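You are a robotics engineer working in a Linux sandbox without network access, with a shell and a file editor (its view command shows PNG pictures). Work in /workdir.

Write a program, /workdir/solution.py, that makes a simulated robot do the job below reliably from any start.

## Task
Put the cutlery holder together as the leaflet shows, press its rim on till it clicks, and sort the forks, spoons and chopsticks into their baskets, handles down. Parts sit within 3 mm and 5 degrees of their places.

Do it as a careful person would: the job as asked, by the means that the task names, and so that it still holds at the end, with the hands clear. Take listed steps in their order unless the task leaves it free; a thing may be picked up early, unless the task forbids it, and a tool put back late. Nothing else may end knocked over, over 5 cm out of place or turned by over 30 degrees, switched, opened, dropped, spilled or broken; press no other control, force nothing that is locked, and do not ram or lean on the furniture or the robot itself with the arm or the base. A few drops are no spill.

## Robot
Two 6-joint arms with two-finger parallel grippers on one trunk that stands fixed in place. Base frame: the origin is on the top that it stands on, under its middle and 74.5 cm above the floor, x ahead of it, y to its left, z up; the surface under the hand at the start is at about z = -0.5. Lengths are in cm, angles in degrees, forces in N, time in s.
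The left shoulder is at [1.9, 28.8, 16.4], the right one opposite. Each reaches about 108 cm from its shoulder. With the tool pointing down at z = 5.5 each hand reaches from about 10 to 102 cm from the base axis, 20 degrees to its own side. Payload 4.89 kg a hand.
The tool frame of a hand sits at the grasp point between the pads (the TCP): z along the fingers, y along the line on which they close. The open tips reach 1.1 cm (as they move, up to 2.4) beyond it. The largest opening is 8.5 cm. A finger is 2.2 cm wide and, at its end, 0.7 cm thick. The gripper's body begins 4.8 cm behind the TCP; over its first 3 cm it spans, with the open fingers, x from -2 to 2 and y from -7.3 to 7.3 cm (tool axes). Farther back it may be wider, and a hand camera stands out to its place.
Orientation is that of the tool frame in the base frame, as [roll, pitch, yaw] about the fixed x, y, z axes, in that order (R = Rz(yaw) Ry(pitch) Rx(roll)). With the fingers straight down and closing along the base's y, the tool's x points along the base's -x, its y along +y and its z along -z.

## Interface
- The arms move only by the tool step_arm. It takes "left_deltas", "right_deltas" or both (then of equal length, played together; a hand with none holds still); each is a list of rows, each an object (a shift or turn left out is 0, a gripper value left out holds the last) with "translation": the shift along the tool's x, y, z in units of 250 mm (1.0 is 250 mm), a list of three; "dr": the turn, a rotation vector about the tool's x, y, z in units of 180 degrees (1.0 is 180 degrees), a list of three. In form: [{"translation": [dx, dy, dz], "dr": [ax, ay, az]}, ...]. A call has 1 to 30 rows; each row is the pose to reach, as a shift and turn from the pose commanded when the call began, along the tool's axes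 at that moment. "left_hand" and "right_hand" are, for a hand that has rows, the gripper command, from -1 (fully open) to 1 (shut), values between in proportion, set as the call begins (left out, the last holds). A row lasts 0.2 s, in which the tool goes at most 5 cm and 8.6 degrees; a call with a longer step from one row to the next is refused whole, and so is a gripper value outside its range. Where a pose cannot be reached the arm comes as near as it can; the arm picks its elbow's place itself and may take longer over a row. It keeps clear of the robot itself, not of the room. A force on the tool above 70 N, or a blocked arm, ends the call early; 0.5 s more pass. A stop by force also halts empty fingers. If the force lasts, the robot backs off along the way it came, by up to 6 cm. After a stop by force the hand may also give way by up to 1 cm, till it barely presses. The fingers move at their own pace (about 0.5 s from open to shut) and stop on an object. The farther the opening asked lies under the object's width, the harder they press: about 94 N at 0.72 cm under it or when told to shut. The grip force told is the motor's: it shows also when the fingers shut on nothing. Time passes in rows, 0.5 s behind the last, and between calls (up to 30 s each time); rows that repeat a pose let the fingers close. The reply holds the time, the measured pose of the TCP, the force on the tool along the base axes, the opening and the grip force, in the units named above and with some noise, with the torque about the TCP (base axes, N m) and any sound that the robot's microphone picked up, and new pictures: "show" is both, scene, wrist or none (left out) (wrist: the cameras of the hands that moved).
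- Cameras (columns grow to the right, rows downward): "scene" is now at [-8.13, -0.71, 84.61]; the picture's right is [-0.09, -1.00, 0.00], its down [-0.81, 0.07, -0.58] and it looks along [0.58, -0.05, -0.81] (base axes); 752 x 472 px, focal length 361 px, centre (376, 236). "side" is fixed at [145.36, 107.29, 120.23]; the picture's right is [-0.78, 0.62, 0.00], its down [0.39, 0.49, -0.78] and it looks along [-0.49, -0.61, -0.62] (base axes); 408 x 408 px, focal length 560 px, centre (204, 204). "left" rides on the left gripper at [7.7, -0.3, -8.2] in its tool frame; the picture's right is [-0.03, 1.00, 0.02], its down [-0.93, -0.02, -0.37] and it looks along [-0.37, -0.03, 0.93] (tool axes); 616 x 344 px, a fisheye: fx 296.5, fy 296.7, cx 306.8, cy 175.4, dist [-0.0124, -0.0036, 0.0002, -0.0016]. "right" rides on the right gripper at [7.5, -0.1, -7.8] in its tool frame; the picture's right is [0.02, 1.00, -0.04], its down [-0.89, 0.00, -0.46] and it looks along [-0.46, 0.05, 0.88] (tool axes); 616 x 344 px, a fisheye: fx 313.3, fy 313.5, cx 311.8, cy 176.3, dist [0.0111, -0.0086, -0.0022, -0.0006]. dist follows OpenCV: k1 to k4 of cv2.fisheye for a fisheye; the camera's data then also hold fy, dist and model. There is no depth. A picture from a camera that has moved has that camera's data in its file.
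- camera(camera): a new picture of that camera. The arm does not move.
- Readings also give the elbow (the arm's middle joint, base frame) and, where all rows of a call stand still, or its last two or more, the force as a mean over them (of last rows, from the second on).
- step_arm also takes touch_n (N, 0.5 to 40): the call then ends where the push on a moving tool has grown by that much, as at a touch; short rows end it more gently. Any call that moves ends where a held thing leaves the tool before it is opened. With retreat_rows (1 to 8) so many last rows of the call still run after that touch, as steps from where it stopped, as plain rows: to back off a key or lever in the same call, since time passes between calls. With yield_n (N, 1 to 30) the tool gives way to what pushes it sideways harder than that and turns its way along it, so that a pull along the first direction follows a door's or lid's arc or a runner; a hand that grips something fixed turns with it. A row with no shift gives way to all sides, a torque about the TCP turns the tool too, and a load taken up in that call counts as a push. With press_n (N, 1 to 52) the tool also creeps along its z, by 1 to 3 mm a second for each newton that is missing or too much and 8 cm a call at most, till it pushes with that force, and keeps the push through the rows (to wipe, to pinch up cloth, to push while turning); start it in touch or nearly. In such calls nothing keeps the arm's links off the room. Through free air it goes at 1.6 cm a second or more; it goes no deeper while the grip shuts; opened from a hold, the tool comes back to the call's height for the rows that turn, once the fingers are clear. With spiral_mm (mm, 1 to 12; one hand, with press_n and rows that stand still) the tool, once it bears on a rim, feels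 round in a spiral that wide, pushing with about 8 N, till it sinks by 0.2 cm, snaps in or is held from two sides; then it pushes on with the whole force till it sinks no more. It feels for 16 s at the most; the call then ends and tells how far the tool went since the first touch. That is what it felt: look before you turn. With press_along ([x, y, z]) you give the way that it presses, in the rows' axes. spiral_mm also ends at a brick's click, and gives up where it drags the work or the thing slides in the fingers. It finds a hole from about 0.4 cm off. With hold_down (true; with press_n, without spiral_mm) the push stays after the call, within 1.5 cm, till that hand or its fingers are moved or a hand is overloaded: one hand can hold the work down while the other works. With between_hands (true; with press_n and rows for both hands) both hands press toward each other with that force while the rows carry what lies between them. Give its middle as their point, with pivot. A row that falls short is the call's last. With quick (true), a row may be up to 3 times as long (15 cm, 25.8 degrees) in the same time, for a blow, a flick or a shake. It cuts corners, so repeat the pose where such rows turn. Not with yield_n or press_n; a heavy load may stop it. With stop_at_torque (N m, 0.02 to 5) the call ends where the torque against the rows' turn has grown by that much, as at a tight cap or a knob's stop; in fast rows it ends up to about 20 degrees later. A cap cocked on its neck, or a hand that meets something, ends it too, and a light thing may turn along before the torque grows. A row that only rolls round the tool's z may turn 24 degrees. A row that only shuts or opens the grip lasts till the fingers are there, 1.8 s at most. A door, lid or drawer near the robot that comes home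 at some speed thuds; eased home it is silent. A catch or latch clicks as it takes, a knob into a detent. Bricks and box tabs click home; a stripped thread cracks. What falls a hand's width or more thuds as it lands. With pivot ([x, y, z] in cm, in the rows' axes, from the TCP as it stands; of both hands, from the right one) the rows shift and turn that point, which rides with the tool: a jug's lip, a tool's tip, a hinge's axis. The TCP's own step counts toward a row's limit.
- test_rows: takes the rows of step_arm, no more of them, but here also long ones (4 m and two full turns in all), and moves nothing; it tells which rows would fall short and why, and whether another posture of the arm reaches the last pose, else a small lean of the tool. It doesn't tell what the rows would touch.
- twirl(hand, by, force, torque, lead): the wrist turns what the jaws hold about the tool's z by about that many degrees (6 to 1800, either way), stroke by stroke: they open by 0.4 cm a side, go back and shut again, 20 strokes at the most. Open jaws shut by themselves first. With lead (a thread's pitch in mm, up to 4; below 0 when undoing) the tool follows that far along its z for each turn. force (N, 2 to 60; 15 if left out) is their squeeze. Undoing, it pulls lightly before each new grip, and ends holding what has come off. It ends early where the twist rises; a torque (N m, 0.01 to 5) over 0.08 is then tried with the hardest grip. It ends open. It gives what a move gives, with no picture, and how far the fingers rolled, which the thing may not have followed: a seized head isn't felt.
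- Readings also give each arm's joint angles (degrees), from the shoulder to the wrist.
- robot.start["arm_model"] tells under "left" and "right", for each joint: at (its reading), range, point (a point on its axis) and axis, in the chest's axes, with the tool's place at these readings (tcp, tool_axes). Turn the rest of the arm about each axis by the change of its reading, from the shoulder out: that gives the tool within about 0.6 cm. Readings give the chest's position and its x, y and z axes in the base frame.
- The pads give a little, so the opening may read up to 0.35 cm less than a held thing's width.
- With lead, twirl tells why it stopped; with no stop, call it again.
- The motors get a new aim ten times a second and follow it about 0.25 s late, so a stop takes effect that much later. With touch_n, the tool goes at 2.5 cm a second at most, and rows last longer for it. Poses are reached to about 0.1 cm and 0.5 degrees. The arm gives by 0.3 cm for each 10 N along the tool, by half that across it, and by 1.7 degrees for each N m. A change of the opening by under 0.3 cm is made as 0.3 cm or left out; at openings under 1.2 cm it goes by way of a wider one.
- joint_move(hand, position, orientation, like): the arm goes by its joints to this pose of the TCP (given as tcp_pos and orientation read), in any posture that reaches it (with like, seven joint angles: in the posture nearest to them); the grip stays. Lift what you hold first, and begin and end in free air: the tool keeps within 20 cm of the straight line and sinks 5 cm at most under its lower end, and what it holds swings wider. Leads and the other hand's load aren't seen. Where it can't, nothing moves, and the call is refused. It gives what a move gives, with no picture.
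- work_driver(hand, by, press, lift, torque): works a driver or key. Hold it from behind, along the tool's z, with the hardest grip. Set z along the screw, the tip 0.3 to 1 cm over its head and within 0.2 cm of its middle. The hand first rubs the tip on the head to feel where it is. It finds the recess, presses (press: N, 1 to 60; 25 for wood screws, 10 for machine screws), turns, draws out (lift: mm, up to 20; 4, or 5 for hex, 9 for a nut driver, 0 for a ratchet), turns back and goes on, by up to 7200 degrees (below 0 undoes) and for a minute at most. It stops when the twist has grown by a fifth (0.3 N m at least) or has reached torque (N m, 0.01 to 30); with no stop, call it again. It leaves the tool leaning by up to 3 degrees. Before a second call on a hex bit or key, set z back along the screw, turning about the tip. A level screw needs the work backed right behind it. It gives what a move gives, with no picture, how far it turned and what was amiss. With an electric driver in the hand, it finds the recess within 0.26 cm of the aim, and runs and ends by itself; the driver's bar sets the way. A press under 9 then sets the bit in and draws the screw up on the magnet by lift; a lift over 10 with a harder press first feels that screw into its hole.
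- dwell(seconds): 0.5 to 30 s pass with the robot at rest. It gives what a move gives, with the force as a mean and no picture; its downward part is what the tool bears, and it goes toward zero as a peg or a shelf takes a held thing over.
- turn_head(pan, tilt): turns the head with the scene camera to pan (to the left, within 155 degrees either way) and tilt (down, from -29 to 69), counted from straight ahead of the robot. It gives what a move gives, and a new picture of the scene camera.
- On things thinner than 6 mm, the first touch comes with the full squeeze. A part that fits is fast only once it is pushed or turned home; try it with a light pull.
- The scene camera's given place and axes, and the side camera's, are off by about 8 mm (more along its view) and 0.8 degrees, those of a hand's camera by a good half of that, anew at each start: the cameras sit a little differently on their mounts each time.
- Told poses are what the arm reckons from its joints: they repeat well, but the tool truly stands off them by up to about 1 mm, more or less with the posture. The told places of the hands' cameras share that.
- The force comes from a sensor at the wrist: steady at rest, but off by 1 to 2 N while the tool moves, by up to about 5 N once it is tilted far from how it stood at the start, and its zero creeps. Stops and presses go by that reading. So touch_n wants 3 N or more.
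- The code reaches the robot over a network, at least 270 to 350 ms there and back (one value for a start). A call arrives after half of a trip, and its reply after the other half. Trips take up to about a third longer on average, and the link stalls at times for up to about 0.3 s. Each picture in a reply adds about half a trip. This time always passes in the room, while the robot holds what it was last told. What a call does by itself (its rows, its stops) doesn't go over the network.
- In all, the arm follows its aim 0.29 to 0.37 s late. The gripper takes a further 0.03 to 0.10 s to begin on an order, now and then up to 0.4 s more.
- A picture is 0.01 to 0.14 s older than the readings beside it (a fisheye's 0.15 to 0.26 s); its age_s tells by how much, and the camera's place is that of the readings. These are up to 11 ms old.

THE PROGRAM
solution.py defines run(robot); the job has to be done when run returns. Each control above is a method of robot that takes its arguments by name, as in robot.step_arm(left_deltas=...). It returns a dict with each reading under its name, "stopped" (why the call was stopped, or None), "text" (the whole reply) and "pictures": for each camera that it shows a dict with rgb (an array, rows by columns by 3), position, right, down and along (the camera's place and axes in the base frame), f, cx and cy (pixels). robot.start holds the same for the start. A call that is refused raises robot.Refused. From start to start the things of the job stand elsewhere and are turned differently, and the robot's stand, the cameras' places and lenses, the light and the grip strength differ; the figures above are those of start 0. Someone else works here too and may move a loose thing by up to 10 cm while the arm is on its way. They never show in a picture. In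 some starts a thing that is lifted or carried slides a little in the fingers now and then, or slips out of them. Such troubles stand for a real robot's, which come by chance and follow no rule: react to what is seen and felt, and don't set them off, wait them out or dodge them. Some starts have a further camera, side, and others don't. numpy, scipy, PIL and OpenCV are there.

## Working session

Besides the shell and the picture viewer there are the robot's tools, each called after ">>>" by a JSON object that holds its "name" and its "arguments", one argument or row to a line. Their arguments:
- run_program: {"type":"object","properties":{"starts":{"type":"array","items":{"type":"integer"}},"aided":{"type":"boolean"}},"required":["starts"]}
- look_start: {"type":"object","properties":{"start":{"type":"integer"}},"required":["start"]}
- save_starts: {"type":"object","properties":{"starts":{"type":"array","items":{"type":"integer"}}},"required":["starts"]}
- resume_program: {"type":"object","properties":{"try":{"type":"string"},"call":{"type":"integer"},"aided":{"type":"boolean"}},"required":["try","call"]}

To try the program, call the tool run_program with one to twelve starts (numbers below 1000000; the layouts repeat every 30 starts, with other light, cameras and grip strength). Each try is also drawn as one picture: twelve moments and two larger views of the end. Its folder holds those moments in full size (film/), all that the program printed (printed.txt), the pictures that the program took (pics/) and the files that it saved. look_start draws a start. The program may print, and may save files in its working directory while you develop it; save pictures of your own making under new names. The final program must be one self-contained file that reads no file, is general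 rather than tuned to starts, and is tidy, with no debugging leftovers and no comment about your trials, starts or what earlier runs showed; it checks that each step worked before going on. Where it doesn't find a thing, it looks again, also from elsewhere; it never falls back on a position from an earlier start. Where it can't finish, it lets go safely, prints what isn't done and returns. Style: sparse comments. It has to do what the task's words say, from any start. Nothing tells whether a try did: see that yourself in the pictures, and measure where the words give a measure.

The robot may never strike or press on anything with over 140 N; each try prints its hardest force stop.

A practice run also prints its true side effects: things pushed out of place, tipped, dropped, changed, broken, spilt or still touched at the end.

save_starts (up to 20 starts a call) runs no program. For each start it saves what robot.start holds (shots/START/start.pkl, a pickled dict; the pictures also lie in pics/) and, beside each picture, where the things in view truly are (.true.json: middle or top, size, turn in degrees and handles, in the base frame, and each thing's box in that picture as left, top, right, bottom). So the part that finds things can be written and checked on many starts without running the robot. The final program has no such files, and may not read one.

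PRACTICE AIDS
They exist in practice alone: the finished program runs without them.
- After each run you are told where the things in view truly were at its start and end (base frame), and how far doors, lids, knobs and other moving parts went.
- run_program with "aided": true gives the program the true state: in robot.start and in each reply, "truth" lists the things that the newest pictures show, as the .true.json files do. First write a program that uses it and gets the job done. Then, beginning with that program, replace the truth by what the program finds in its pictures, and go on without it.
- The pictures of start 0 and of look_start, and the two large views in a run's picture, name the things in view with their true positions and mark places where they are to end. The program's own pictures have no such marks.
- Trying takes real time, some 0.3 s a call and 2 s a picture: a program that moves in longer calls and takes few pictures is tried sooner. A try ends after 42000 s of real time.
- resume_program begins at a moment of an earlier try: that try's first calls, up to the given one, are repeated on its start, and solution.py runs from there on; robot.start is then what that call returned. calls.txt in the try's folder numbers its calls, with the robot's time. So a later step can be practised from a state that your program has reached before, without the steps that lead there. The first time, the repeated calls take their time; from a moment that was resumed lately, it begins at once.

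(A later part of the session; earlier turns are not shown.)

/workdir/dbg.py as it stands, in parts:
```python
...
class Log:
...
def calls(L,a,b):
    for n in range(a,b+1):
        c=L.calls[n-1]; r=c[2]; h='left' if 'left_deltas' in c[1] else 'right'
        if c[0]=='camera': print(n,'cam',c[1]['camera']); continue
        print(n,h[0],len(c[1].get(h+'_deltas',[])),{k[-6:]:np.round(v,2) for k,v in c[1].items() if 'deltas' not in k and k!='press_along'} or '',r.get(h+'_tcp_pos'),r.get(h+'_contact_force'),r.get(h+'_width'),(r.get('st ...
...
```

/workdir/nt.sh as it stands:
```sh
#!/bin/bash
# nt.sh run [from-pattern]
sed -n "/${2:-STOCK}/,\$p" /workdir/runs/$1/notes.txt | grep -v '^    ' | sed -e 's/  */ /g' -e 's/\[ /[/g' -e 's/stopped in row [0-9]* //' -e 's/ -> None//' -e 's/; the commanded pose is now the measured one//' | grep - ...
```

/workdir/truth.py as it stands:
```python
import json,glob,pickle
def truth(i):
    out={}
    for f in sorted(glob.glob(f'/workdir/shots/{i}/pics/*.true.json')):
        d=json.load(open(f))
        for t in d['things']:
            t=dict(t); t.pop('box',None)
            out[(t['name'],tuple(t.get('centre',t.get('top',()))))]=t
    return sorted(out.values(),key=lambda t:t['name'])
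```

>>> {"name": "run_program", "arguments": {
  "starts": [191,192,193,194,195,196,197,198,199,201,202,203]
}}

```text
start 191: the program ran to its end; ended at 1587 s after 652 calls; force stops 0; side effects: none; picture: runs/029_start191/film.png
truly, at the start (base frame, cm): steel sleeve middle [63.2, 7.5, 4.5], turned -86.0 degrees; green chopstick basket middle [33.6, -32.6, 5.5], turned -4.0 degrees; red chopstick middle [46.6, -25.3, 1.4], turned -95.0 degrees; red chopstick middle [43.1, -25.2, 1.4], turned -100.0 degrees; red chopstick middle [46.2, 37.1, 1.4], turned -87.0 degrees; red chopstick middle [43.3, 37.2, 1.4], turned 94.0 degrees; blue spoon basket middle [35.8, -17.7, 5.5], turned -92.0 degrees; cream spoon middle [59.4, -30.3, 0.9], turned 7.0 degrees; cream spoon middle [57.0, -17.0, 0.9], turned 5.0 degrees; cream spoon middle [60.6, 23.9, 0.9], turned -14.0 degrees; cream spoon middle [59.3, 37.1, 0.9], turned -1.0 degrees; red fork basket middle [36.2, 33.1, 5.5], turned 179.0 degrees; cream fork middle [58.0, -37.0, 0.9], turned -11.0 degrees; cream fork middle [60.0, -24.0, 0.9], turned 12.0 degrees; cream fork middle [58.4, 31.6, 0.9], turned -6.0 degrees; cream fork middle [61.9, 46.5, 0.9], turned 162.0 degrees
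truly, at the end (base frame, cm): steel sleeve middle [47.4, 5.7, 5.1], turned -89.0 degrees; green chopstick basket middle [47.4, -2.1, 6.1], turned 91.0 degrees; red chopstick middle [46.0, -3.9, 11.9], turned -159.0 degrees; red chopstick middle [46.0, -0.2, 11.9], turned -159.0 degrees; red chopstick middle [48.7, -0.2, 11.9], turned -159.0 degrees; red chopstick middle [48.8, -3.9, 11.9], turned -159.0 degrees; blue spoon basket middle [47.4, 5.7, 6.1], turned -89.0 degrees; cream spoon middle [48.0, 4.0, 9.2], turned -179.0 degrees; cream spoon middle [48.0, 7.5, 9.2], turned -177.0 degrees; cream spoon middle [45.5, 6.7, 9.2], turned -116.0 degrees; cream spoon middle [45.2, 3.4, 9.3], turned -144.0 degrees; red fork basket middle [47.3, 13.5, 6.1], turned 91.0 degrees; cream fork middle [47.9, 11.6, 9.5], turned -179.0 degrees; cream fork middle [47.9, 15.4, 9.5], turned -179.0 degrees; cream fork middle [45.0, 15.2, 9.5], turned -179.0 degrees; cream fork middle [45.0, 11.8, 9.5], turned -179.0 degrees
retry: the sleeve slipped out of the fingers
The holder is assembled and the cutlery is sorted.
real 1849 s, cpu 102 s

start 192: the program ran to its end; ended at 1854 s after 755 calls; force stops 0; side effects: none; picture: runs/029_start192/film.png
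truly, at the start (base frame, cm): steel sleeve middle [65.3, 11.6, 4.1], turned -83.0 degrees; green chopstick basket middle [36.8, 36.1, 5.1], turned -171.0 degrees; red chopstick middle [54.2, -22.2, 0.7], turned -104.0 degrees; red chopstick middle [49.8, -22.1, 0.9], turned 87.0 degrees; red chopstick middle [46.9, 41.0, 0.9], turned 105.0 degrees; red chopstick middle [43.5, 39.9, 0.9], turned 105.0 degrees; blue spoon basket middle [43.4, -20.0, 5.1], turned 32.0 degrees; cream spoon middle [64.8, -24.5, 0.4], turned -148.0 degrees; cream spoon middle [65.4, -12.9, 0.4], turned -154.0 degrees; cream spoon middle [59.7, 27.4, 0.4], turned 9.0 degrees; cream spoon middle [57.8, 40.3, 0.4], turned 176.0 degrees; red fork basket middle [46.7, -40.7, 4.3], turned -11.0 degrees; cream fork middle [64.5, -30.8, 0.5], turned 17.0 degrees; cream fork middle [63.8, -19.6, 0.5], turned -145.0 degrees; cream fork middle [60.8, 35.2, 0.5], turned -160.0 degrees; cream fork middle [57.2, 51.8, 0.5], turned 57.0 degrees
truly, at the end (base frame, cm): steel sleeve middle [51.1, 9.2, 4.7], turned -83.0 degrees; green chopstick basket middle [52.0, 1.7, 5.7], turned 97.0 degrees; red chopstick middle [50.6, -0.2, 11.5], turned -164.0 degrees; red chopstick middle [50.3, 3.2, 11.5], turned -164.0 degrees; red chopstick middle [53.6, 0.1, 11.5], turned -164.0 degrees; red chopstick middle [53.1, 3.5, 11.5], turned -164.0 degrees; blue spoon basket middle [51.1, 9.3, 5.7], turned 97.0 degrees; cream spoon middle [51.9, 7.8, 8.7], turned 173.0 degrees; cream spoon middle [51.5, 11.3, 8.7], turned 176.0 degrees; cream spoon middle [48.6, 10.7, 8.7], turned -173.0 degrees; cream spoon middle [49.1, 6.8, 8.7], turned -151.0 degrees; red fork basket middle [50.2, 16.8, 5.7], turned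 -83.0 degrees; cream fork middle [50.6, 18.8, 9.1], turned -174.0 degrees; cream fork middle [51.1, 15.1, 9.2], turned -173.0 degrees; cream fork middle [48.2, 14.4, 9.1], turned -155.0 degrees; cream fork middle [47.7, 18.4, 9.1], turned -173.0 degrees
retry: the sleeve is not where it was
retry: the red basket slipped out of the fingers
The holder is assembled and the cutlery is sorted.
real 2074 s, cpu 150 s

start 193: the program ran to its end; ended at 1874 s after 742 calls; force stops 0; side effects: none; picture: runs/029_start193/film.png
truly, at the start (base frame, cm): steel sleeve middle [69.8, 10.5, 4.5], turned -92.0 degrees; green chopstick basket middle [41.0, -36.1, 5.2], turned -75.0 degrees; red chopstick middle [53.0, -20.3, 1.4], turned -81.0 degrees; red chopstick middle [48.2, -19.9, 1.4], turned -84.0 degrees; red chopstick middle [54.5, 42.8, 1.4], turned 94.0 degrees; red chopstick middle [50.7, 42.9, 1.4], turned 94.0 degrees; blue spoon basket middle [44.5, 37.7, 5.5], turned -120.0 degrees; cream spoon middle [64.2, -25.0, 0.9], turned 1.0 degrees; cream spoon middle [62.0, -12.1, 0.9], turned 168.0 degrees; cream spoon middle [63.9, 30.9, 0.9], turned -179.0 degrees; cream spoon middle [65.7, 42.6, 0.9], turned 5.0 degrees; red fork basket middle [54.2, -38.6, 5.1], turned -50.0 degrees; cream fork middle [64.5, -30.6, 0.9], turned -160.0 degrees; cream fork middle [63.7, -19.6, 0.9], turned 0.0 degrees; cream fork middle [64.9, 35.7, 0.9], turned -11.0 degrees; cream fork middle [62.8, 55.3, 0.7], turned -47.0 degrees
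truly, at the end (base frame, cm): steel sleeve middle [54.3, 10.9, 5.1], turned -92.0 degrees; green chopstick basket middle [54.0, 3.3, 6.1], turned -92.0 degrees; red chopstick middle [52.6, 5.1, 11.9], turned -146.0 degrees; red chopstick middle [52.4, 1.5, 11.9], turned -146.0 degrees; red chopstick middle [55.4, 1.5, 11.9], turned -146.0 degrees; red chopstick middle [55.5, 5.0, 11.9], turned -146.0 degrees; blue spoon basket middle [54.3, 10.9, 6.1], turned -93.0 degrees; cream spoon middle [54.9, 9.1, 9.3], turned 172.0 degrees; cream spoon middle [55.0, 12.7, 9.2], turned 175.0 degrees; cream spoon middle [52.6, 8.7, 9.3], turned -113.0 degrees; cream spoon middle [52.1, 12.9, 9.2], turned 177.0 degrees; red fork basket middle [54.6, 18.6, 6.1], turned 87.0 degrees; cream fork middle [55.2, 20.4, 9.6], turned 177.0 degrees; cream fork middle [55.0, 16.6, 9.6], turned -178.0 degrees; cream fork middle [52.3, 20.3, 9.6], turned -171.0 degrees; cream fork middle [52.1, 16.4, 9.6], turned -160.0 degrees
retry: the chopstick slipped out of the fingers
The holder is assembled and the cutlery is sorted.
real 2019 s, cpu 105 s

start 194: the program ran to its end; ended at 2066 s after 857 calls; force stops 0; side effects: none; picture: runs/029_start194/film.png
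truly, at the start (base frame, cm): steel sleeve middle [60.6, 7.8, 4.5], turned -83.0 degrees; green chopstick basket middle [35.7, -16.1, 5.5], turned -96.0 degrees; red chopstick middle [44.9, -20.9, 1.4], turned -98.0 degrees; red chopstick middle [40.6, -21.5, 1.4], turned 86.0 degrees; red chopstick middle [44.4, 42.2, 1.4], turned 82.0 degrees; red chopstick middle [40.4, 41.2, 1.4], turned 83.0 degrees; blue spoon basket middle [32.3, 39.6, 5.5], turned 28.0 degrees; cream spoon middle [56.1, -25.4, 0.9], turned 7.0 degrees; cream spoon middle [57.4, -11.8, 0.9], turned 164.0 degrees; cream spoon middle [54.1, 29.7, 0.9], turned -5.0 degrees; cream spoon middle [55.9, 42.1, 0.9], turned -1.0 degrees; red fork basket middle [28.3, -35.9, 5.1], turned -72.0 degrees; cream fork middle [54.2, -31.2, 0.9], turned 5.0 degrees; cream fork middle [55.7, -20.2, 0.9], turned 6.0 degrees; cream fork middle [54.4, 34.5, 0.9], turned -171.0 degrees; cream fork middle [57.2, 52.0, 0.8], turned -47.0 degrees
truly, at the end (base frame, cm): steel sleeve middle [45.2, 10.3, 5.1], turned -90.0 degrees; green chopstick basket middle [45.2, 2.5, 6.1], turned -90.0 degrees; red chopstick middle [43.8, 0.7, 11.9], turned -159.0 degrees; red chopstick middle [43.7, 4.3, 11.9], turned -159.0 degrees; red chopstick middle [46.6, 4.2, 11.9], turned -159.0 degrees; red chopstick middle [46.7, 0.7, 11.9], turned -159.0 degrees; blue spoon basket middle [45.1, 10.3, 6.1], turned 90.0 degrees; cream spoon middle [42.8, 11.9, 9.2], turned -175.0 degrees; cream spoon middle [42.9, 8.0, 9.2], turned -158.0 degrees; cream spoon middle [45.8, 8.0, 9.2], turned -158.0 degrees; cream spoon middle [45.7, 12.3, 9.2], turned 173.0 degrees; red fork basket middle [45.1, 18.0, 6.1], turned -89.0 degrees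; cream fork middle [46.9, 16.3, 9.6], turned 1.0 degrees; cream fork middle [46.8, 19.8, 9.6], turned 1.0 degrees; cream fork middle [44.0, 15.7, 9.6], turned -68.0 degrees; cream fork middle [42.7, 19.7, 9.5], turned -179.0 degrees
retry: the sleeve slipped out of the fingers
retry: the rim slipped out of the fingers
retry: the chopstick slipped out of the fingers
retry: the spoon slid in the fingers
retry: the spoon slipped out of the fingers
The holder is assembled and the cutlery is sorted.
real 2222 s, cpu 165 s

start 195: the program ran to its end; ended at 1763 s after 734 calls; force stops 0; side effects: none; picture: runs/029_start195/film.png
truly, at the start (base frame, cm): steel sleeve middle [58.8, 4.4, 4.7], turned -77.0 degrees; green chopstick basket middle [31.8, 28.3, 5.7], turned -81.0 degrees; red chopstick middle [42.8, -27.3, 1.6], turned -78.0 degrees; red chopstick middle [38.5, -27.3, 1.6], turned 95.0 degrees; red chopstick middle [40.5, 36.0, 1.6], turned 97.0 degrees; red chopstick middle [37.1, 35.1, 1.6], turned 101.0 degrees; blue spoon basket middle [33.2, -33.0, 5.7], turned -173.0 degrees; cream spoon middle [53.6, -30.3, 1.1], turned 5.0 degrees; cream spoon middle [55.3, -19.0, 1.1], turned 172.0 degrees; cream spoon middle [51.3, 21.6, 1.1], turned -161.0 degrees; cream spoon middle [54.4, 33.2, 1.1], turned -180.0 degrees; red fork basket middle [32.3, -44.0, 5.4], turned -40.0 degrees; cream fork middle [55.0, -35.4, 1.1], turned -4.0 degrees; cream fork middle [52.7, -24.3, 1.1], turned -12.0 degrees; cream fork middle [54.4, 28.3, 1.1], turned 6.0 degrees; cream fork middle [50.4, 38.4, 1.1], turned -10.0 degrees
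truly, at the end (base frame, cm): steel sleeve middle [42.5, 4.2, 5.3], turned -89.0 degrees; green chopstick basket middle [42.7, -3.5, 6.3], turned -87.0 degrees; red chopstick middle [41.1, -1.8, 12.1], turned -134.0 degrees; red chopstick middle [41.2, -5.4, 12.1], turned -134.0 degrees; red chopstick middle [44.2, -1.8, 12.1], turned -134.0 degrees; red chopstick middle [44.2, -5.1, 12.1], turned -134.0 degrees; blue spoon basket middle [42.5, 4.2, 6.3], turned -88.0 degrees; cream spoon middle [40.1, 6.0, 9.4], turned -178.0 degrees; cream spoon middle [40.2, 2.1, 9.4], turned -168.0 degrees; cream spoon middle [43.1, 2.5, 9.4], turned -178.0 degrees; cream spoon middle [44.1, 5.6, 9.4], turned -62.0 degrees; red fork basket middle [42.3, 11.9, 6.3], turned -89.0 degrees; cream fork middle [42.8, 13.9, 9.7], turned 170.0 degrees; cream fork middle [42.9, 9.6, 9.7], turned -159.0 degrees; cream fork middle [39.9, 13.2, 9.7], turned -161.0 degrees; cream fork middle [40.0, 10.1, 9.7], turned -179.0 degrees
The holder is assembled and the cutlery is sorted.
real 2019 s, cpu 94 s

start 196: the program ran to its end; ended at 1821 s after 751 calls; force stops 0; side effects: none; picture: runs/029_start196/film.png
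truly, at the start (base frame, cm): steel sleeve middle [62.9, -3.3, 4.8], turned -93.0 degrees; green chopstick basket middle [32.0, -37.1, 5.8], turned -134.0 degrees; red chopstick middle [44.3, -35.1, 1.7], turned -98.0 degrees; red chopstick middle [40.8, -35.0, 1.7], turned -104.0 degrees; red chopstick middle [47.8, 27.6, 1.7], turned 78.0 degrees; red chopstick middle [44.1, 28.1, 1.7], turned -111.0 degrees; blue spoon basket middle [35.3, -25.2, 5.8], turned 78.0 degrees; cream spoon middle [58.1, -39.2, 1.2], turned 8.0 degrees; cream spoon middle [57.1, -28.0, 1.2], turned 155.0 degrees; cream spoon middle [58.1, 15.6, 1.2], turned 0.0 degrees; cream spoon middle [58.2, 24.8, 1.2], turned 179.0 degrees; red fork basket middle [60.8, 39.5, 5.8], turned 148.0 degrees; cream fork middle [54.1, -44.3, 1.2], turned 0.0 degrees; cream fork middle [57.3, -34.6, 1.2], turned -171.0 degrees; cream fork middle [60.4, 20.1, 1.2], turned 7.0 degrees; cream fork middle [60.6, 31.6, 1.2], turned -175.0 degrees
truly, at the end (base frame, cm): steel sleeve middle [47.1, -3.4, 5.4], turned -93.0 degrees; green chopstick basket middle [46.7, -11.2, 6.4], turned -92.0 degrees; red chopstick middle [48.2, -9.4, 12.2], turned -149.0 degrees; red chopstick middle [48.1, -13.0, 12.2], turned -149.0 degrees; red chopstick middle [45.2, -13.0, 12.2], turned -149.0 degrees; red chopstick middle [45.2, -9.4, 12.2], turned -149.0 degrees; blue spoon basket middle [47.1, -3.4, 6.4], turned 88.0 degrees; cream spoon middle [47.8, -1.3, 9.5], turned 162.0 degrees; cream spoon middle [47.6, -4.8, 9.5], turned 160.0 degrees; cream spoon middle [44.8, -1.7, 9.5], turned -179.0 degrees; cream spoon middle [44.7, -5.6, 9.5], turned -160.0 degrees; red fork basket middle [47.4, 4.2, 6.4],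 turned 88.0 degrees; cream fork middle [45.1, 6.1, 9.8], turned 178.0 degrees; cream fork middle [47.9, 2.6, 9.8], turned 168.0 degrees; cream fork middle [48.0, 6.5, 9.8], turned 158.0 degrees; cream fork middle [45.3, 1.9, 9.9], turned -150.0 degrees
retry: the chopstick slipped out of the fingers
retry: the spoon slid in the fingers
retry: the spoon slid in the fingers
The holder is assembled and the cutlery is sorted.
real 2066 s, cpu 137 s

start 197: the program ran to its end; ended at 1840 s after 774 calls; force stops 0; side effects: none; picture: runs/029_start197/film.png
truly, at the start (base frame, cm): steel sleeve middle [58.3, -1.6, 4.6], turned -101.0 degrees; green chopstick basket middle [30.0, -29.0, 5.6], turned 142.0 degrees; red chopstick middle [41.1, -34.1, 1.5], turned -101.0 degrees; red chopstick middle [37.8, -33.8, 1.5], turned 82.0 degrees; red chopstick middle [41.2, 29.0, 1.5], turned -94.0 degrees; red chopstick middle [37.0, 29.3, 1.5], turned 98.0 degrees; blue spoon basket middle [28.3, -39.3, 5.6], turned 24.0 degrees; cream spoon middle [55.1, -37.9, 1.0], turned 4.0 degrees; cream spoon middle [54.3, -24.8, 1.0], turned 12.0 degrees; cream spoon middle [54.8, 17.1, 1.0], turned 0.0 degrees; cream spoon middle [51.7, 27.1, 1.0], turned 14.0 degrees; red fork basket middle [29.9, 28.9, 5.6], turned 48.0 degrees; cream fork middle [51.5, -41.8, 1.0], turned 1.0 degrees; cream fork middle [54.9, -30.8, 1.0], turned -2.0 degrees; cream fork middle [53.1, 22.1, 1.0], turned -4.0 degrees; cream fork middle [58.8, 40.8, 0.7], turned -89.0 degrees
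truly, at the end (base frame, cm): steel sleeve middle [41.9, -2.3, 5.2], turned -90.0 degrees; green chopstick basket middle [41.9, -10.1, 6.2], turned 91.0 degrees; red chopstick middle [43.4, -11.8, 12.0], turned -158.0 degrees; red chopstick middle [43.3, -8.3, 12.0], turned -158.0 degrees; red chopstick middle [40.5, -8.4, 12.0], turned -158.0 degrees; red chopstick middle [40.6, -12.0, 12.0], turned -158.0 degrees; blue spoon basket middle [41.9, -2.2, 6.2], turned 90.0 degrees; cream spoon middle [42.5, -0.5, 9.3], turned -180.0 degrees; cream spoon middle [42.6, -4.1, 9.4], turned -180.0 degrees; cream spoon middle [39.6, -0.8, 9.3], turned -171.0 degrees; cream spoon middle [40.7, -4.5, 9.3], turned -76.0 degrees; red fork basket middle [41.8, 5.4, 6.2], turned 91.0 degrees; cream fork middle [39.5, 7.2, 9.7], turned -179.0 degrees; cream fork middle [39.5, 3.8, 9.7], turned 171.0 degrees; cream fork middle [43.5, 3.2, 9.7], turned -63.0 degrees; cream fork middle [42.3, 7.3, 9.7], turned 179.0 degrees
retry: the sleeve is not where it was
retry: the green basket slipped out of the fingers
retry: the rim slipped out of the fingers
The holder is assembled and the cutlery is sorted.
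real 2077 s, cpu 158 s

start 198: the program ran to its end; ended at 1765 s after 709 calls; force stops 0; side effects: none; picture: runs/029_start198/film.png
truly, at the start (base frame, cm): steel sleeve middle [71.2, -1.3, 4.2], turned 87.0 degrees; green chopstick basket middle [40.0, -28.0, 5.2], turned -35.0 degrees; red chopstick middle [52.2, -21.1, 1.1], turned 79.0 degrees; red chopstick middle [48.3, -20.7, 1.1], turned -105.0 degrees; red chopstick middle [56.3, 41.9, 0.8], turned 66.0 degrees; red chopstick middle [52.0, 41.6, 1.1], turned -103.0 degrees; blue spoon basket middle [42.1, -16.5, 5.2], turned 168.0 degrees; cream spoon middle [62.5, -24.6, 0.6], turned -1.0 degrees; cream spoon middle [60.0, -38.8, -0.2], turned -3.0 degrees; cream spoon middle [67.3, 27.5, 0.6], turned 51.0 degrees; cream spoon middle [66.1, 39.1, 0.6], turned -12.0 degrees; red fork basket middle [45.5, 36.9, 5.2], turned 87.0 degrees; cream fork middle [61.9, -32.2, 0.6], turned 10.0 degrees; cream fork middle [64.4, -17.9, 0.6], turned -15.0 degrees; cream fork middle [67.9, 44.6, 0.6], turned -5.0 degrees; cream fork middle [68.6, 52.2, 0.6], turned 147.0 degrees
truly, at the end (base frame, cm): steel sleeve middle [54.6, 10.4, 4.8], turned 87.0 degrees; green chopstick basket middle [54.2, 2.6, 5.8], turned -93.0 degrees; red chopstick middle [53.0, 0.9, 11.6], turned -3.0 degrees; red chopstick middle [55.9, 0.8, 11.6], turned -3.0 degrees; red chopstick middle [53.2, 4.5, 11.6], turned -3.0 degrees; red chopstick middle [55.6, 4.3, 11.6], turned 158.0 degrees; blue spoon basket middle [54.6, 10.4, 5.8], turned 87.0 degrees; cream spoon middle [55.1, 8.1, 8.9], turned -163.0 degrees; cream spoon middle [55.4, 12.4, 8.9], turned 174.0 degrees; cream spoon middle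 [52.2, 8.3, 8.9], turned -162.0 degrees; cream spoon middle [53.0, 11.9, 9.0], turned -116.0 degrees; red fork basket middle [55.0, 18.2, 5.8], turned 87.0 degrees; cream fork middle [55.5, 16.2, 9.3], turned -173.0 degrees; cream fork middle [55.7, 19.9, 9.3], turned 177.0 degrees; cream fork middle [52.8, 20.1, 9.3], turned 177.0 degrees; cream fork middle [52.6, 16.4, 9.3], turned 179.0 degrees
retry: the chopstick slipped out of the fingers
retry: the spoon slid in the fingers
retry: the spoon slipped out of the fingers
The holder is assembled and the cutlery is sorted.
real 1988 s, cpu 98 s

start 199: the program ran to its end; ended at 318 s after 111 calls; force stops 0; side effects: none; picture: runs/029_start199/film.png
truly, at the start (base frame, cm): steel sleeve middle [58.6, 12.4, 4.7], turned 88.0 degrees; green chopstick basket middle [29.1, -16.9, 5.7], turned -94.0 degrees; red chopstick middle [41.6, -20.5, 1.6], turned 85.0 degrees; red chopstick middle [37.1, -20.1, 1.3], turned -107.0 degrees; red chopstick middle [39.7, 42.8, 1.6], turned -84.0 degrees; red chopstick middle [36.2, 42.1, 1.6], turned -89.0 degrees; blue spoon basket middle [30.2, 34.6, 5.7], turned -79.0 degrees; cream spoon middle [51.9, -24.0, 1.1], turned 1.0 degrees; cream spoon middle [53.2, -11.7, 1.1], turned -173.0 degrees; cream spoon middle [53.4, 30.5, 1.1], turned -1.0 degrees; cream spoon middle [52.4, 42.6, 1.1], turned -161.0 degrees; red fork basket middle [24.9, -34.0, 5.4], turned 104.0 degrees; cream fork middle [52.8, -31.2, 1.1], turned 23.0 degrees; cream fork middle [52.4, -19.1, 1.1], turned 5.0 degrees; cream fork middle [53.0, 35.9, 1.1], turned 15.0 degrees; cream fork middle [49.5, 54.3, 1.1], turned 154.0 degrees
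truly, at the end (base frame, cm): steel sleeve middle [58.6, 12.4, 4.7], turned 88.0 degrees; green chopstick basket middle [29.1, -16.9, 5.7], turned -94.0 degrees; red chopstick middle [41.6, -20.5, 1.6], turned 85.0 degrees; red chopstick middle [37.1, -20.1, 1.3], turned -107.0 degrees; red chopstick middle [39.7, 42.8, 1.6], turned -84.0 degrees; red chopstick middle [36.2, 42.1, 1.6], turned -89.0 degrees; blue spoon basket middle [30.2, 34.6, 5.7], turned -79.0 degrees; cream spoon middle [51.9, -24.0, 1.1], turned 1.0 degrees; cream spoon middle [53.2, -11.7, 1.1], turned -173.0 degrees; cream spoon middle [53.4, 30.5, 1.1], turned -1.0 degrees; cream spoon middle [52.4, 42.6, 1.1], turned -161.0 degrees; red fork basket middle [24.9, -34.0, 5.4], turned 104.0 degrees; cream fork middle [52.8, -31.2, 1.1], turned 23.0 degrees; cream fork middle [52.4, -19.1, 1.1], turned 5.0 degrees; cream fork middle [53.0, 35.9, 1.1], turned 15.0 degrees; cream fork middle [49.5, 54.3, 1.1], turned 154.0 degrees
retry: <run_path>.Trouble: the left camera cannot get round the tray
retry: <run_path>.Trouble: the left camera cannot get round the tray
retry: <run_path>.Trouble: the left camera cannot get round the tray
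Stopped: the left camera cannot get round the tray.
Not done: fitting the sleeve, fitting the green basket, fitting the blue basket, fitting the red basket, fitting the rim, pressing the rim on, sorting chopstick 1, sorting chopstick 2, sorting chopstick 3, sorting chopstick 4, sorting spoon 1, sorting spoon 2, sorting spoon 3, sorting spoon 4, sorting fork 1, sorting fork 2, sorting fork 3, sorting fork 4.
real 531 s, cpu 128 s

start 201: the program ran to its end; ended at 1702 s after 705 calls; force stops 0; side effects: none; picture: runs/029_start201/film.png
truly, at the start (base frame, cm): steel sleeve middle [63.8, 6.3, 4.8], turned -83.0 degrees; green chopstick basket middle [39.9, -21.0, 5.8], turned -71.0 degrees; red chopstick middle [50.6, -27.5, 1.7], turned -76.0 degrees; red chopstick middle [46.8, -27.7, 1.7], turned 101.0 degrees; red chopstick middle [44.4, 35.6, 1.7], turned 107.0 degrees; red chopstick middle [40.6, 34.9, 1.7], turned 102.0 degrees; blue spoon basket middle [35.4, 29.8, 5.8], turned 77.0 degrees; cream spoon middle [64.6, -30.1, 1.2], turned 178.0 degrees; cream spoon middle [62.5, -17.3, 1.2], turned 19.0 degrees; cream spoon middle [57.5, 21.4, 1.2], turned -176.0 degrees; cream spoon middle [56.7, 33.8, 1.2], turned -175.0 degrees; red fork basket middle [37.0, -41.3, 5.7], turned -119.0 degrees; cream fork middle [63.3, -37.2, 1.2], turned 18.0 degrees; cream fork middle [61.3, -25.1, 1.2], turned 178.0 degrees; cream fork middle [58.7, 28.3, 1.2], turned -1.0 degrees; cream fork middle [53.1, 44.8, 1.2], turned 174.0 degrees
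truly, at the end (base frame, cm): steel sleeve middle [48.4, 4.0, 5.4], turned -85.0 degrees; green chopstick basket middle [49.2, -3.7, 6.4], turned -85.0 degrees; red chopstick middle [47.2, -2.0, 12.2], turned -175.0 degrees; red chopstick middle [47.8, -5.5, 12.2], turned -168.0 degrees; red chopstick middle [50.1, -1.8, 12.2], turned -175.0 degrees; red chopstick middle [50.7, -5.4, 12.2], turned -168.0 degrees; blue spoon basket middle [48.3, 4.1, 6.4], turned 95.0 degrees; cream spoon middle [46.3, 1.7, 9.5], turned -165.0 degrees; cream spoon middle [45.9, 5.5, 9.5], turned -170.0 degrees; cream spoon middle [48.8, 5.8, 9.5], turned -177.0 degrees; cream spoon middle [49.1, 2.4, 9.5], turned 180.0 degrees; red fork basket middle [47.7, 11.7, 6.4], turned -85.0 degrees; cream fork middle [48.4, 9.5, 9.9], turned -165.0 degrees; cream fork middle [48.1, 13.6, 9.9], turned -173.0 degrees; cream fork middle [45.2, 13.3, 9.9], turned -175.0 degrees; cream fork middle [45.5, 9.1, 9.9], turned -153.0 degrees
The holder is assembled and the cutlery is sorted.
real 1914 s, cpu 95 s

start 202: the program ran to its end; ended at 1661 s after 662 calls; force stops 0; side effects: none; picture: runs/029_start202/film.png
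truly, at the start (base frame, cm): steel sleeve middle [61.9, -0.6, 4.9], turned -94.0 degrees; green chopstick basket middle [38.2, 27.3, 5.9], turned 5.0 degrees; red chopstick middle [43.8, -30.8, 1.7], turned 86.0 degrees; red chopstick middle [40.4, -30.1, 1.7], turned -95.0 degrees; red chopstick middle [48.5, 31.7, 1.7], turned 93.0 degrees; red chopstick middle [45.0, 31.7, 1.7], turned 86.0 degrees; blue spoon basket middle [34.0, -31.4, 5.9], turned 172.0 degrees; cream spoon middle [58.1, -36.5, 1.2], turned -4.0 degrees; cream spoon middle [56.8, -26.4, 1.2], turned -6.0 degrees; cream spoon middle [58.7, 19.7, 1.2], turned -6.0 degrees; cream spoon middle [58.9, 28.7, 1.2], turned -2.0 degrees; red fork basket middle [29.4, -45.2, 5.6], turned -109.0 degrees; cream fork middle [52.0, -42.7, 1.3], turned -170.0 degrees; cream fork middle [54.6, -30.9, 1.3], turned -7.0 degrees; cream fork middle [58.8, 23.4, 1.3], turned 3.0 degrees; cream fork middle [56.5, 40.4, 1.2], turned -64.0 degrees
truly, at the end (base frame, cm): steel sleeve middle [47.2, 0.4, 5.5], turned -97.0 degrees; green chopstick basket middle [46.1, -7.2, 6.5], turned -97.0 degrees; red chopstick middle [44.4, -8.9, 12.3], turned -133.0 degrees; red chopstick middle [44.8, -5.3, 12.3], turned -133.0 degrees; red chopstick middle [47.8, -5.6, 12.3], turned 6.0 degrees; red chopstick middle [47.4, -9.2, 12.3], turned 23.0 degrees; blue spoon basket middle [47.2, 0.3, 6.5], turned -97.0 degrees; cream spoon middle [45.1, 2.1, 9.5], turned -173.0 degrees; cream spoon middle [44.6, -1.6, 9.5], turned -165.0 degrees; cream spoon middle [48.0, 2.2, 9.5], turned 163.0 degrees; cream spoon middle [47.6, -1.3, 9.5], turned 160.0 degrees; red fork basket middle [48.1, 8.0, 6.5], turned -97.0 degrees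; cream fork middle [48.5, 6.4, 9.9], turned 160.0 degrees; cream fork middle [46.1, 10.1, 9.9], turned 176.0 degrees; cream fork middle [48.9, 9.6, 9.9], turned 175.0 degrees; cream fork middle [45.6, 6.0, 9.9], turned -165.0 degrees
The holder is assembled and the cutlery is sorted.
real 1914 s, cpu 81 s

start 203: the program ran to its end; ended at 1568 s after 664 calls; force stops 0; side effects: none; picture: runs/029_start203/film.png
truly, at the start (base frame, cm): steel sleeve middle [66.7, 7.6, 4.3], turned -83.0 degrees; green chopstick basket middle [42.8, -36.4, 5.3], turned -159.0 degrees; red chopstick middle [53.2, -26.2, 1.2], turned -78.0 degrees; red chopstick middle [50.0, -26.3, 1.2], turned 102.0 degrees; red chopstick middle [48.3, 36.3, 1.2], turned 100.0 degrees; red chopstick middle [44.9, 36.3, 1.2], turned -71.0 degrees; blue spoon basket middle [39.7, -20.8, 5.3], turned -177.0 degrees; cream spoon middle [67.5, -28.4, 0.7], turned -161.0 degrees; cream spoon middle [66.6, -16.9, 0.7], turned 12.0 degrees; cream spoon middle [62.2, 24.1, 0.7], turned 9.0 degrees; cream spoon middle [59.1, 34.8, 0.7], turned -175.0 degrees; red fork basket middle [39.6, 31.2, 5.3], turned 89.0 degrees; cream fork middle [64.2, -35.1, 0.7], turned -146.0 degrees; cream fork middle [65.5, -21.5, 0.7], turned -5.0 degrees; cream fork middle [60.0, 29.4, 0.7], turned -174.0 degrees; cream fork middle [58.3, 47.3, 0.7], turned -172.0 degrees
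truly, at the end (base frame, cm): steel sleeve middle [51.6, 5.0, 4.9], turned -86.0 degrees; green chopstick basket middle [52.1, -2.7, 5.9], turned -86.0 degrees; red chopstick middle [50.8, -4.6, 11.7], turned -155.0 degrees; red chopstick middle [53.7, -4.3, 11.7], turned -155.0 degrees; red chopstick middle [50.5, -1.0, 11.7], turned -155.0 degrees; red chopstick middle [53.4, -0.8, 11.7], turned -155.0 degrees; blue spoon basket middle [51.7, 5.0, 5.9], turned -87.0 degrees; cream spoon middle [52.4, 3.1, 9.0], turned -167.0 degrees; cream spoon middle [52.2, 6.6, 9.0], turned -164.0 degrees; cream spoon middle [49.3, 6.8, 9.0], turned -173.0 degrees; cream spoon middle [49.5, 3.1, 9.0], turned -176.0 degrees; red fork basket middle [51.1, 12.7, 5.9], turned 94.0 degrees; cream fork middle [51.7, 14.4, 9.4], turned -166.0 degrees; cream fork middle [51.8, 11.1, 9.4], turned -176.0 degrees; cream fork middle [48.9, 10.4, 9.4], turned -162.0 degrees; cream fork middle [48.7, 14.4, 9.4], turned -173.0 degrees
retry: the sleeve is not where it was
The holder is assembled and the cutlery is sorted.
real 1819 s, cpu 103 s
```

```bash
cd /workdir && grep -c leant runs/029*/notes.txt | tr '\n' ' '; ./nt.sh 029_start199 MOUNT | grep -v File | head -30 | cut -c1-170; cat > /tmp/a.py <<'E'
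from dbg import *
L=Log('029_start199'); calls(L,22,48)
E
./py /tmp/a.py; cat replay.py
```

```text
runs/029_start191/notes.txt:0 runs/029_start192/notes.txt:0 runs/029_start193/notes.txt:0 runs/029_start194/notes.txt:0 runs/029_start195/notes.txt:0 runs/029_start196/notes.txt:0 runs/029_start197/notes.txt:0 runs/029_start198/notes.txt:5 runs/029_start199/notes.txt:0 runs/029_start201/notes.txt:0 runs/029_start202/notes.txt:0 runs/029_start203/notes.txt:0 #17 MOUNT right [0.4833, 0.3805, -0.2998, 0.3503, -0.3553, -0.2743] 0.95 [41.23 10.87 0.54][0. 0. 0.9]
#19 shut right 0.0
#24 TEXT (right hand): touch
#26 touch_tray (right) -> 1.12
#26 MOUNT right [0.4917, 0.3558, -0.2796, 0.3314, -0.3694, -0.2875] 0.95 [41.23 10.87 0.52][0. 0. 0.9]
#37 RETRY <run_path>.Trouble: the left camera cannot get round the tray
#54 MOUNT right [0.5281, 0.3934, -0.3003, 0.4109, -0.4633, -0.1961] 0.94 [41.23 10.85 0.55][0. 0. 0.8]
#56 shut right 0.0
#61 TEXT (right hand): touch
#63 touch_tray (right) -> 1.12
#63 MOUNT right [0.5367, 0.3624, -0.2746, 0.3847, -0.478, -0.207] 0.94 [41.23 10.85 0.52][0. 0. 0.8]
#74 RETRY <run_path>.Trouble: the left camera cannot get round the tray
#91 MOUNT right [0.5711, 0.3796, -0.2647, 0.4595, -0.5267, -0.1952] 0.94 [41.22 10.84 0.49][0. 0. 0.8]
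#93 shut right 0.0
#98 TEXT (right hand): touch
#100 touch_tray (right) -> 1.11
#100 MOUNT right [0.5641, 0.3959, -0.2784, 0.4714, -0.5143, -0.1875] 0.94 [41.22 10.84 0.51][0. 0. 0.8]
#111 RETRY <run_path>.Trouble: the left camera cannot get round the tray
#111 Traceback (most recent call last):
<run_path>.Trouble: the left camera cannot get round the tray

During handling of the above exception, another exception occurred:

Traceback (most recent call last):
<run_path>.Trouble: the left camera cannot get round the tray

During handling of the above exception, another exception occurred:

Traceback (most recent call last):
<run_path>.Trouble: the left camera cannot get round the tray
22 r 13 {'ouch_n': np.int64(6)} [41.24, 10.82, 4.8] [0.2, -0.2, 0.2] 0.0  
23 r 0 {'econds': np.float64(0.5)} [41.24, 10.82, 4.81] [0.2, 0.0, -0.1] 0.0  
24 r 19 {'ouch_n': np.int64(4)} [41.27, 10.83, 3.52] [-0.1, -0.2, 0.8] 0.0 row 12 
25 r 7  [41.2, 10.98, 16.56] [0.0, -0.1, -0.7] 0.0  
26 r 3 {'t_hand': np.float64(-1.0)} [41.24, 10.94, 16.55] [0.4, 0.1, -0.6] 8.47  
27 r 20  [39.33, 5.65, 36.57] [0.9, 1.5, -0.9] 8.47  
28 cam right
29 r 7  [34.48, -7.9, 34.23] [0.8, 2.5, -0.6] 8.47  
30 cam right
31 r 13  [42.36, 2.27, 32.19] [-0.3, 0.1, -0.7] 8.47  
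32 cam right
33 r 9  [50.18, -21.11, 24.49] [-0.3, 1.2, -0.3] 8.47  
34 cam right
35 r 7  [33.23, -24.35, 30.4] [1.2, 0.5, -0.4] 8.47  
36 cam right
37 r 12  [23.45, -28.35, 67.37] [0.3, -0.2, -0.2] 8.47  
38 cam scene
39 r 18  [37.49, 9.69, 25.22] [0.8, 0.0, 0.6] 8.47  
40 cam right
41 r 12  [39.48, 4.77, 22.39] [0.2, 0.3, 0.5] 8.47  
42 cam right
43 r 8  [40.17, 12.81, 16.23] [0.0, -0.9, 0.9] 8.47  
44 cam right
45 r 9  [38.42, 9.75, 16.37] [0.4, 0.6, 0.1] 8.47  
46 cam right
47 r 7  [43.43, 6.92, 17.18] [0.9, 1.3, 0.0] 8.47  
48 cam right
# replay(L,n): runs src against the logged replies up to call n, returns the Job (cached); src must be as at run time
from feas import *
import builtins; builtins.note=lambda *a:None
class End(BaseException): pass
class Rep:
    class Refused(Exception): pass
    def __init__(s,L,n): s.L,s.n,s.k,s.start=L,n,0,L.start; s.skip={int(x) for x in re.findall(r'#(\d+) INJECT',notes(L))}
    def __getattr__(s,name):
        if name.startswith('__'): raise AttributeError(name)
        def f(**k):
            if s.k>=s.n: raise End
            s.k+=1
            if s.k in s.skip: s.k+=2
            c=s.L.calls[s.k-1]; assert c[0]==name,(s.k,name,c[0]); r=dict(c[2])
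            if r['pictures']: r['pictures']=dict([s.L.pic(s.k)])
            return r
        return f
def replay(L,n):
    J=Job(Cell(Rep(L,n)))
    try: J.do()
    except End: pass
    return J
def snapshot(J,name,**extra):
    c=J.cell; K=lambda t:(t.name,t.pose,t.placed,t.kind.faces.index(t.shape) if t.kind and t.shape in t.kind.faces else 0)
    r={k:v for k,v in c.readings.items() if k!='pictures'}
    arms=[(a.load and c.things.index(a.load),a.hold,a.held_width,a.source,a.mount) for a in c.arms]
    pickle.dump((c.robot.L.d,[K(t) for t in c.things],r,arms,extra),open('/workdir/v/snap_%s.pkl'%name,'wb'))
def unsnap(name):
    d,things,r,arms,extra=pickle.load(open('/workdir/v/snap_%s.pkl'%name,'rb')); f=FR(0); f.start=Log(d).start; c=Cell(f); K={k.name:k for k in KINDS}
    c.tray,c.leaflet=Thing('tray',TRAY.shape,things[0][1],TRAY,True),Thing('leaflet',LEAFLET,things[1][1])
    c.things=[c.tray,c.leaflet]+[Thing(n,K[n].seated_shape if p else K[n].faces[i],T,K[n],p) for n,T,p,i in things[2:]]
    for t in c.things: c.stage=STAGES.get(t.kind,c.stage) if t.placed else c.stage
    c.set_leaflet(c.leaflet.pose); c.readings=r
    for a,(l,a.hold,a.held_width,a.source,a.mount) in zip(c.arms,arms): a.load=l and c.things[l]
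    return Job(c),extra
```

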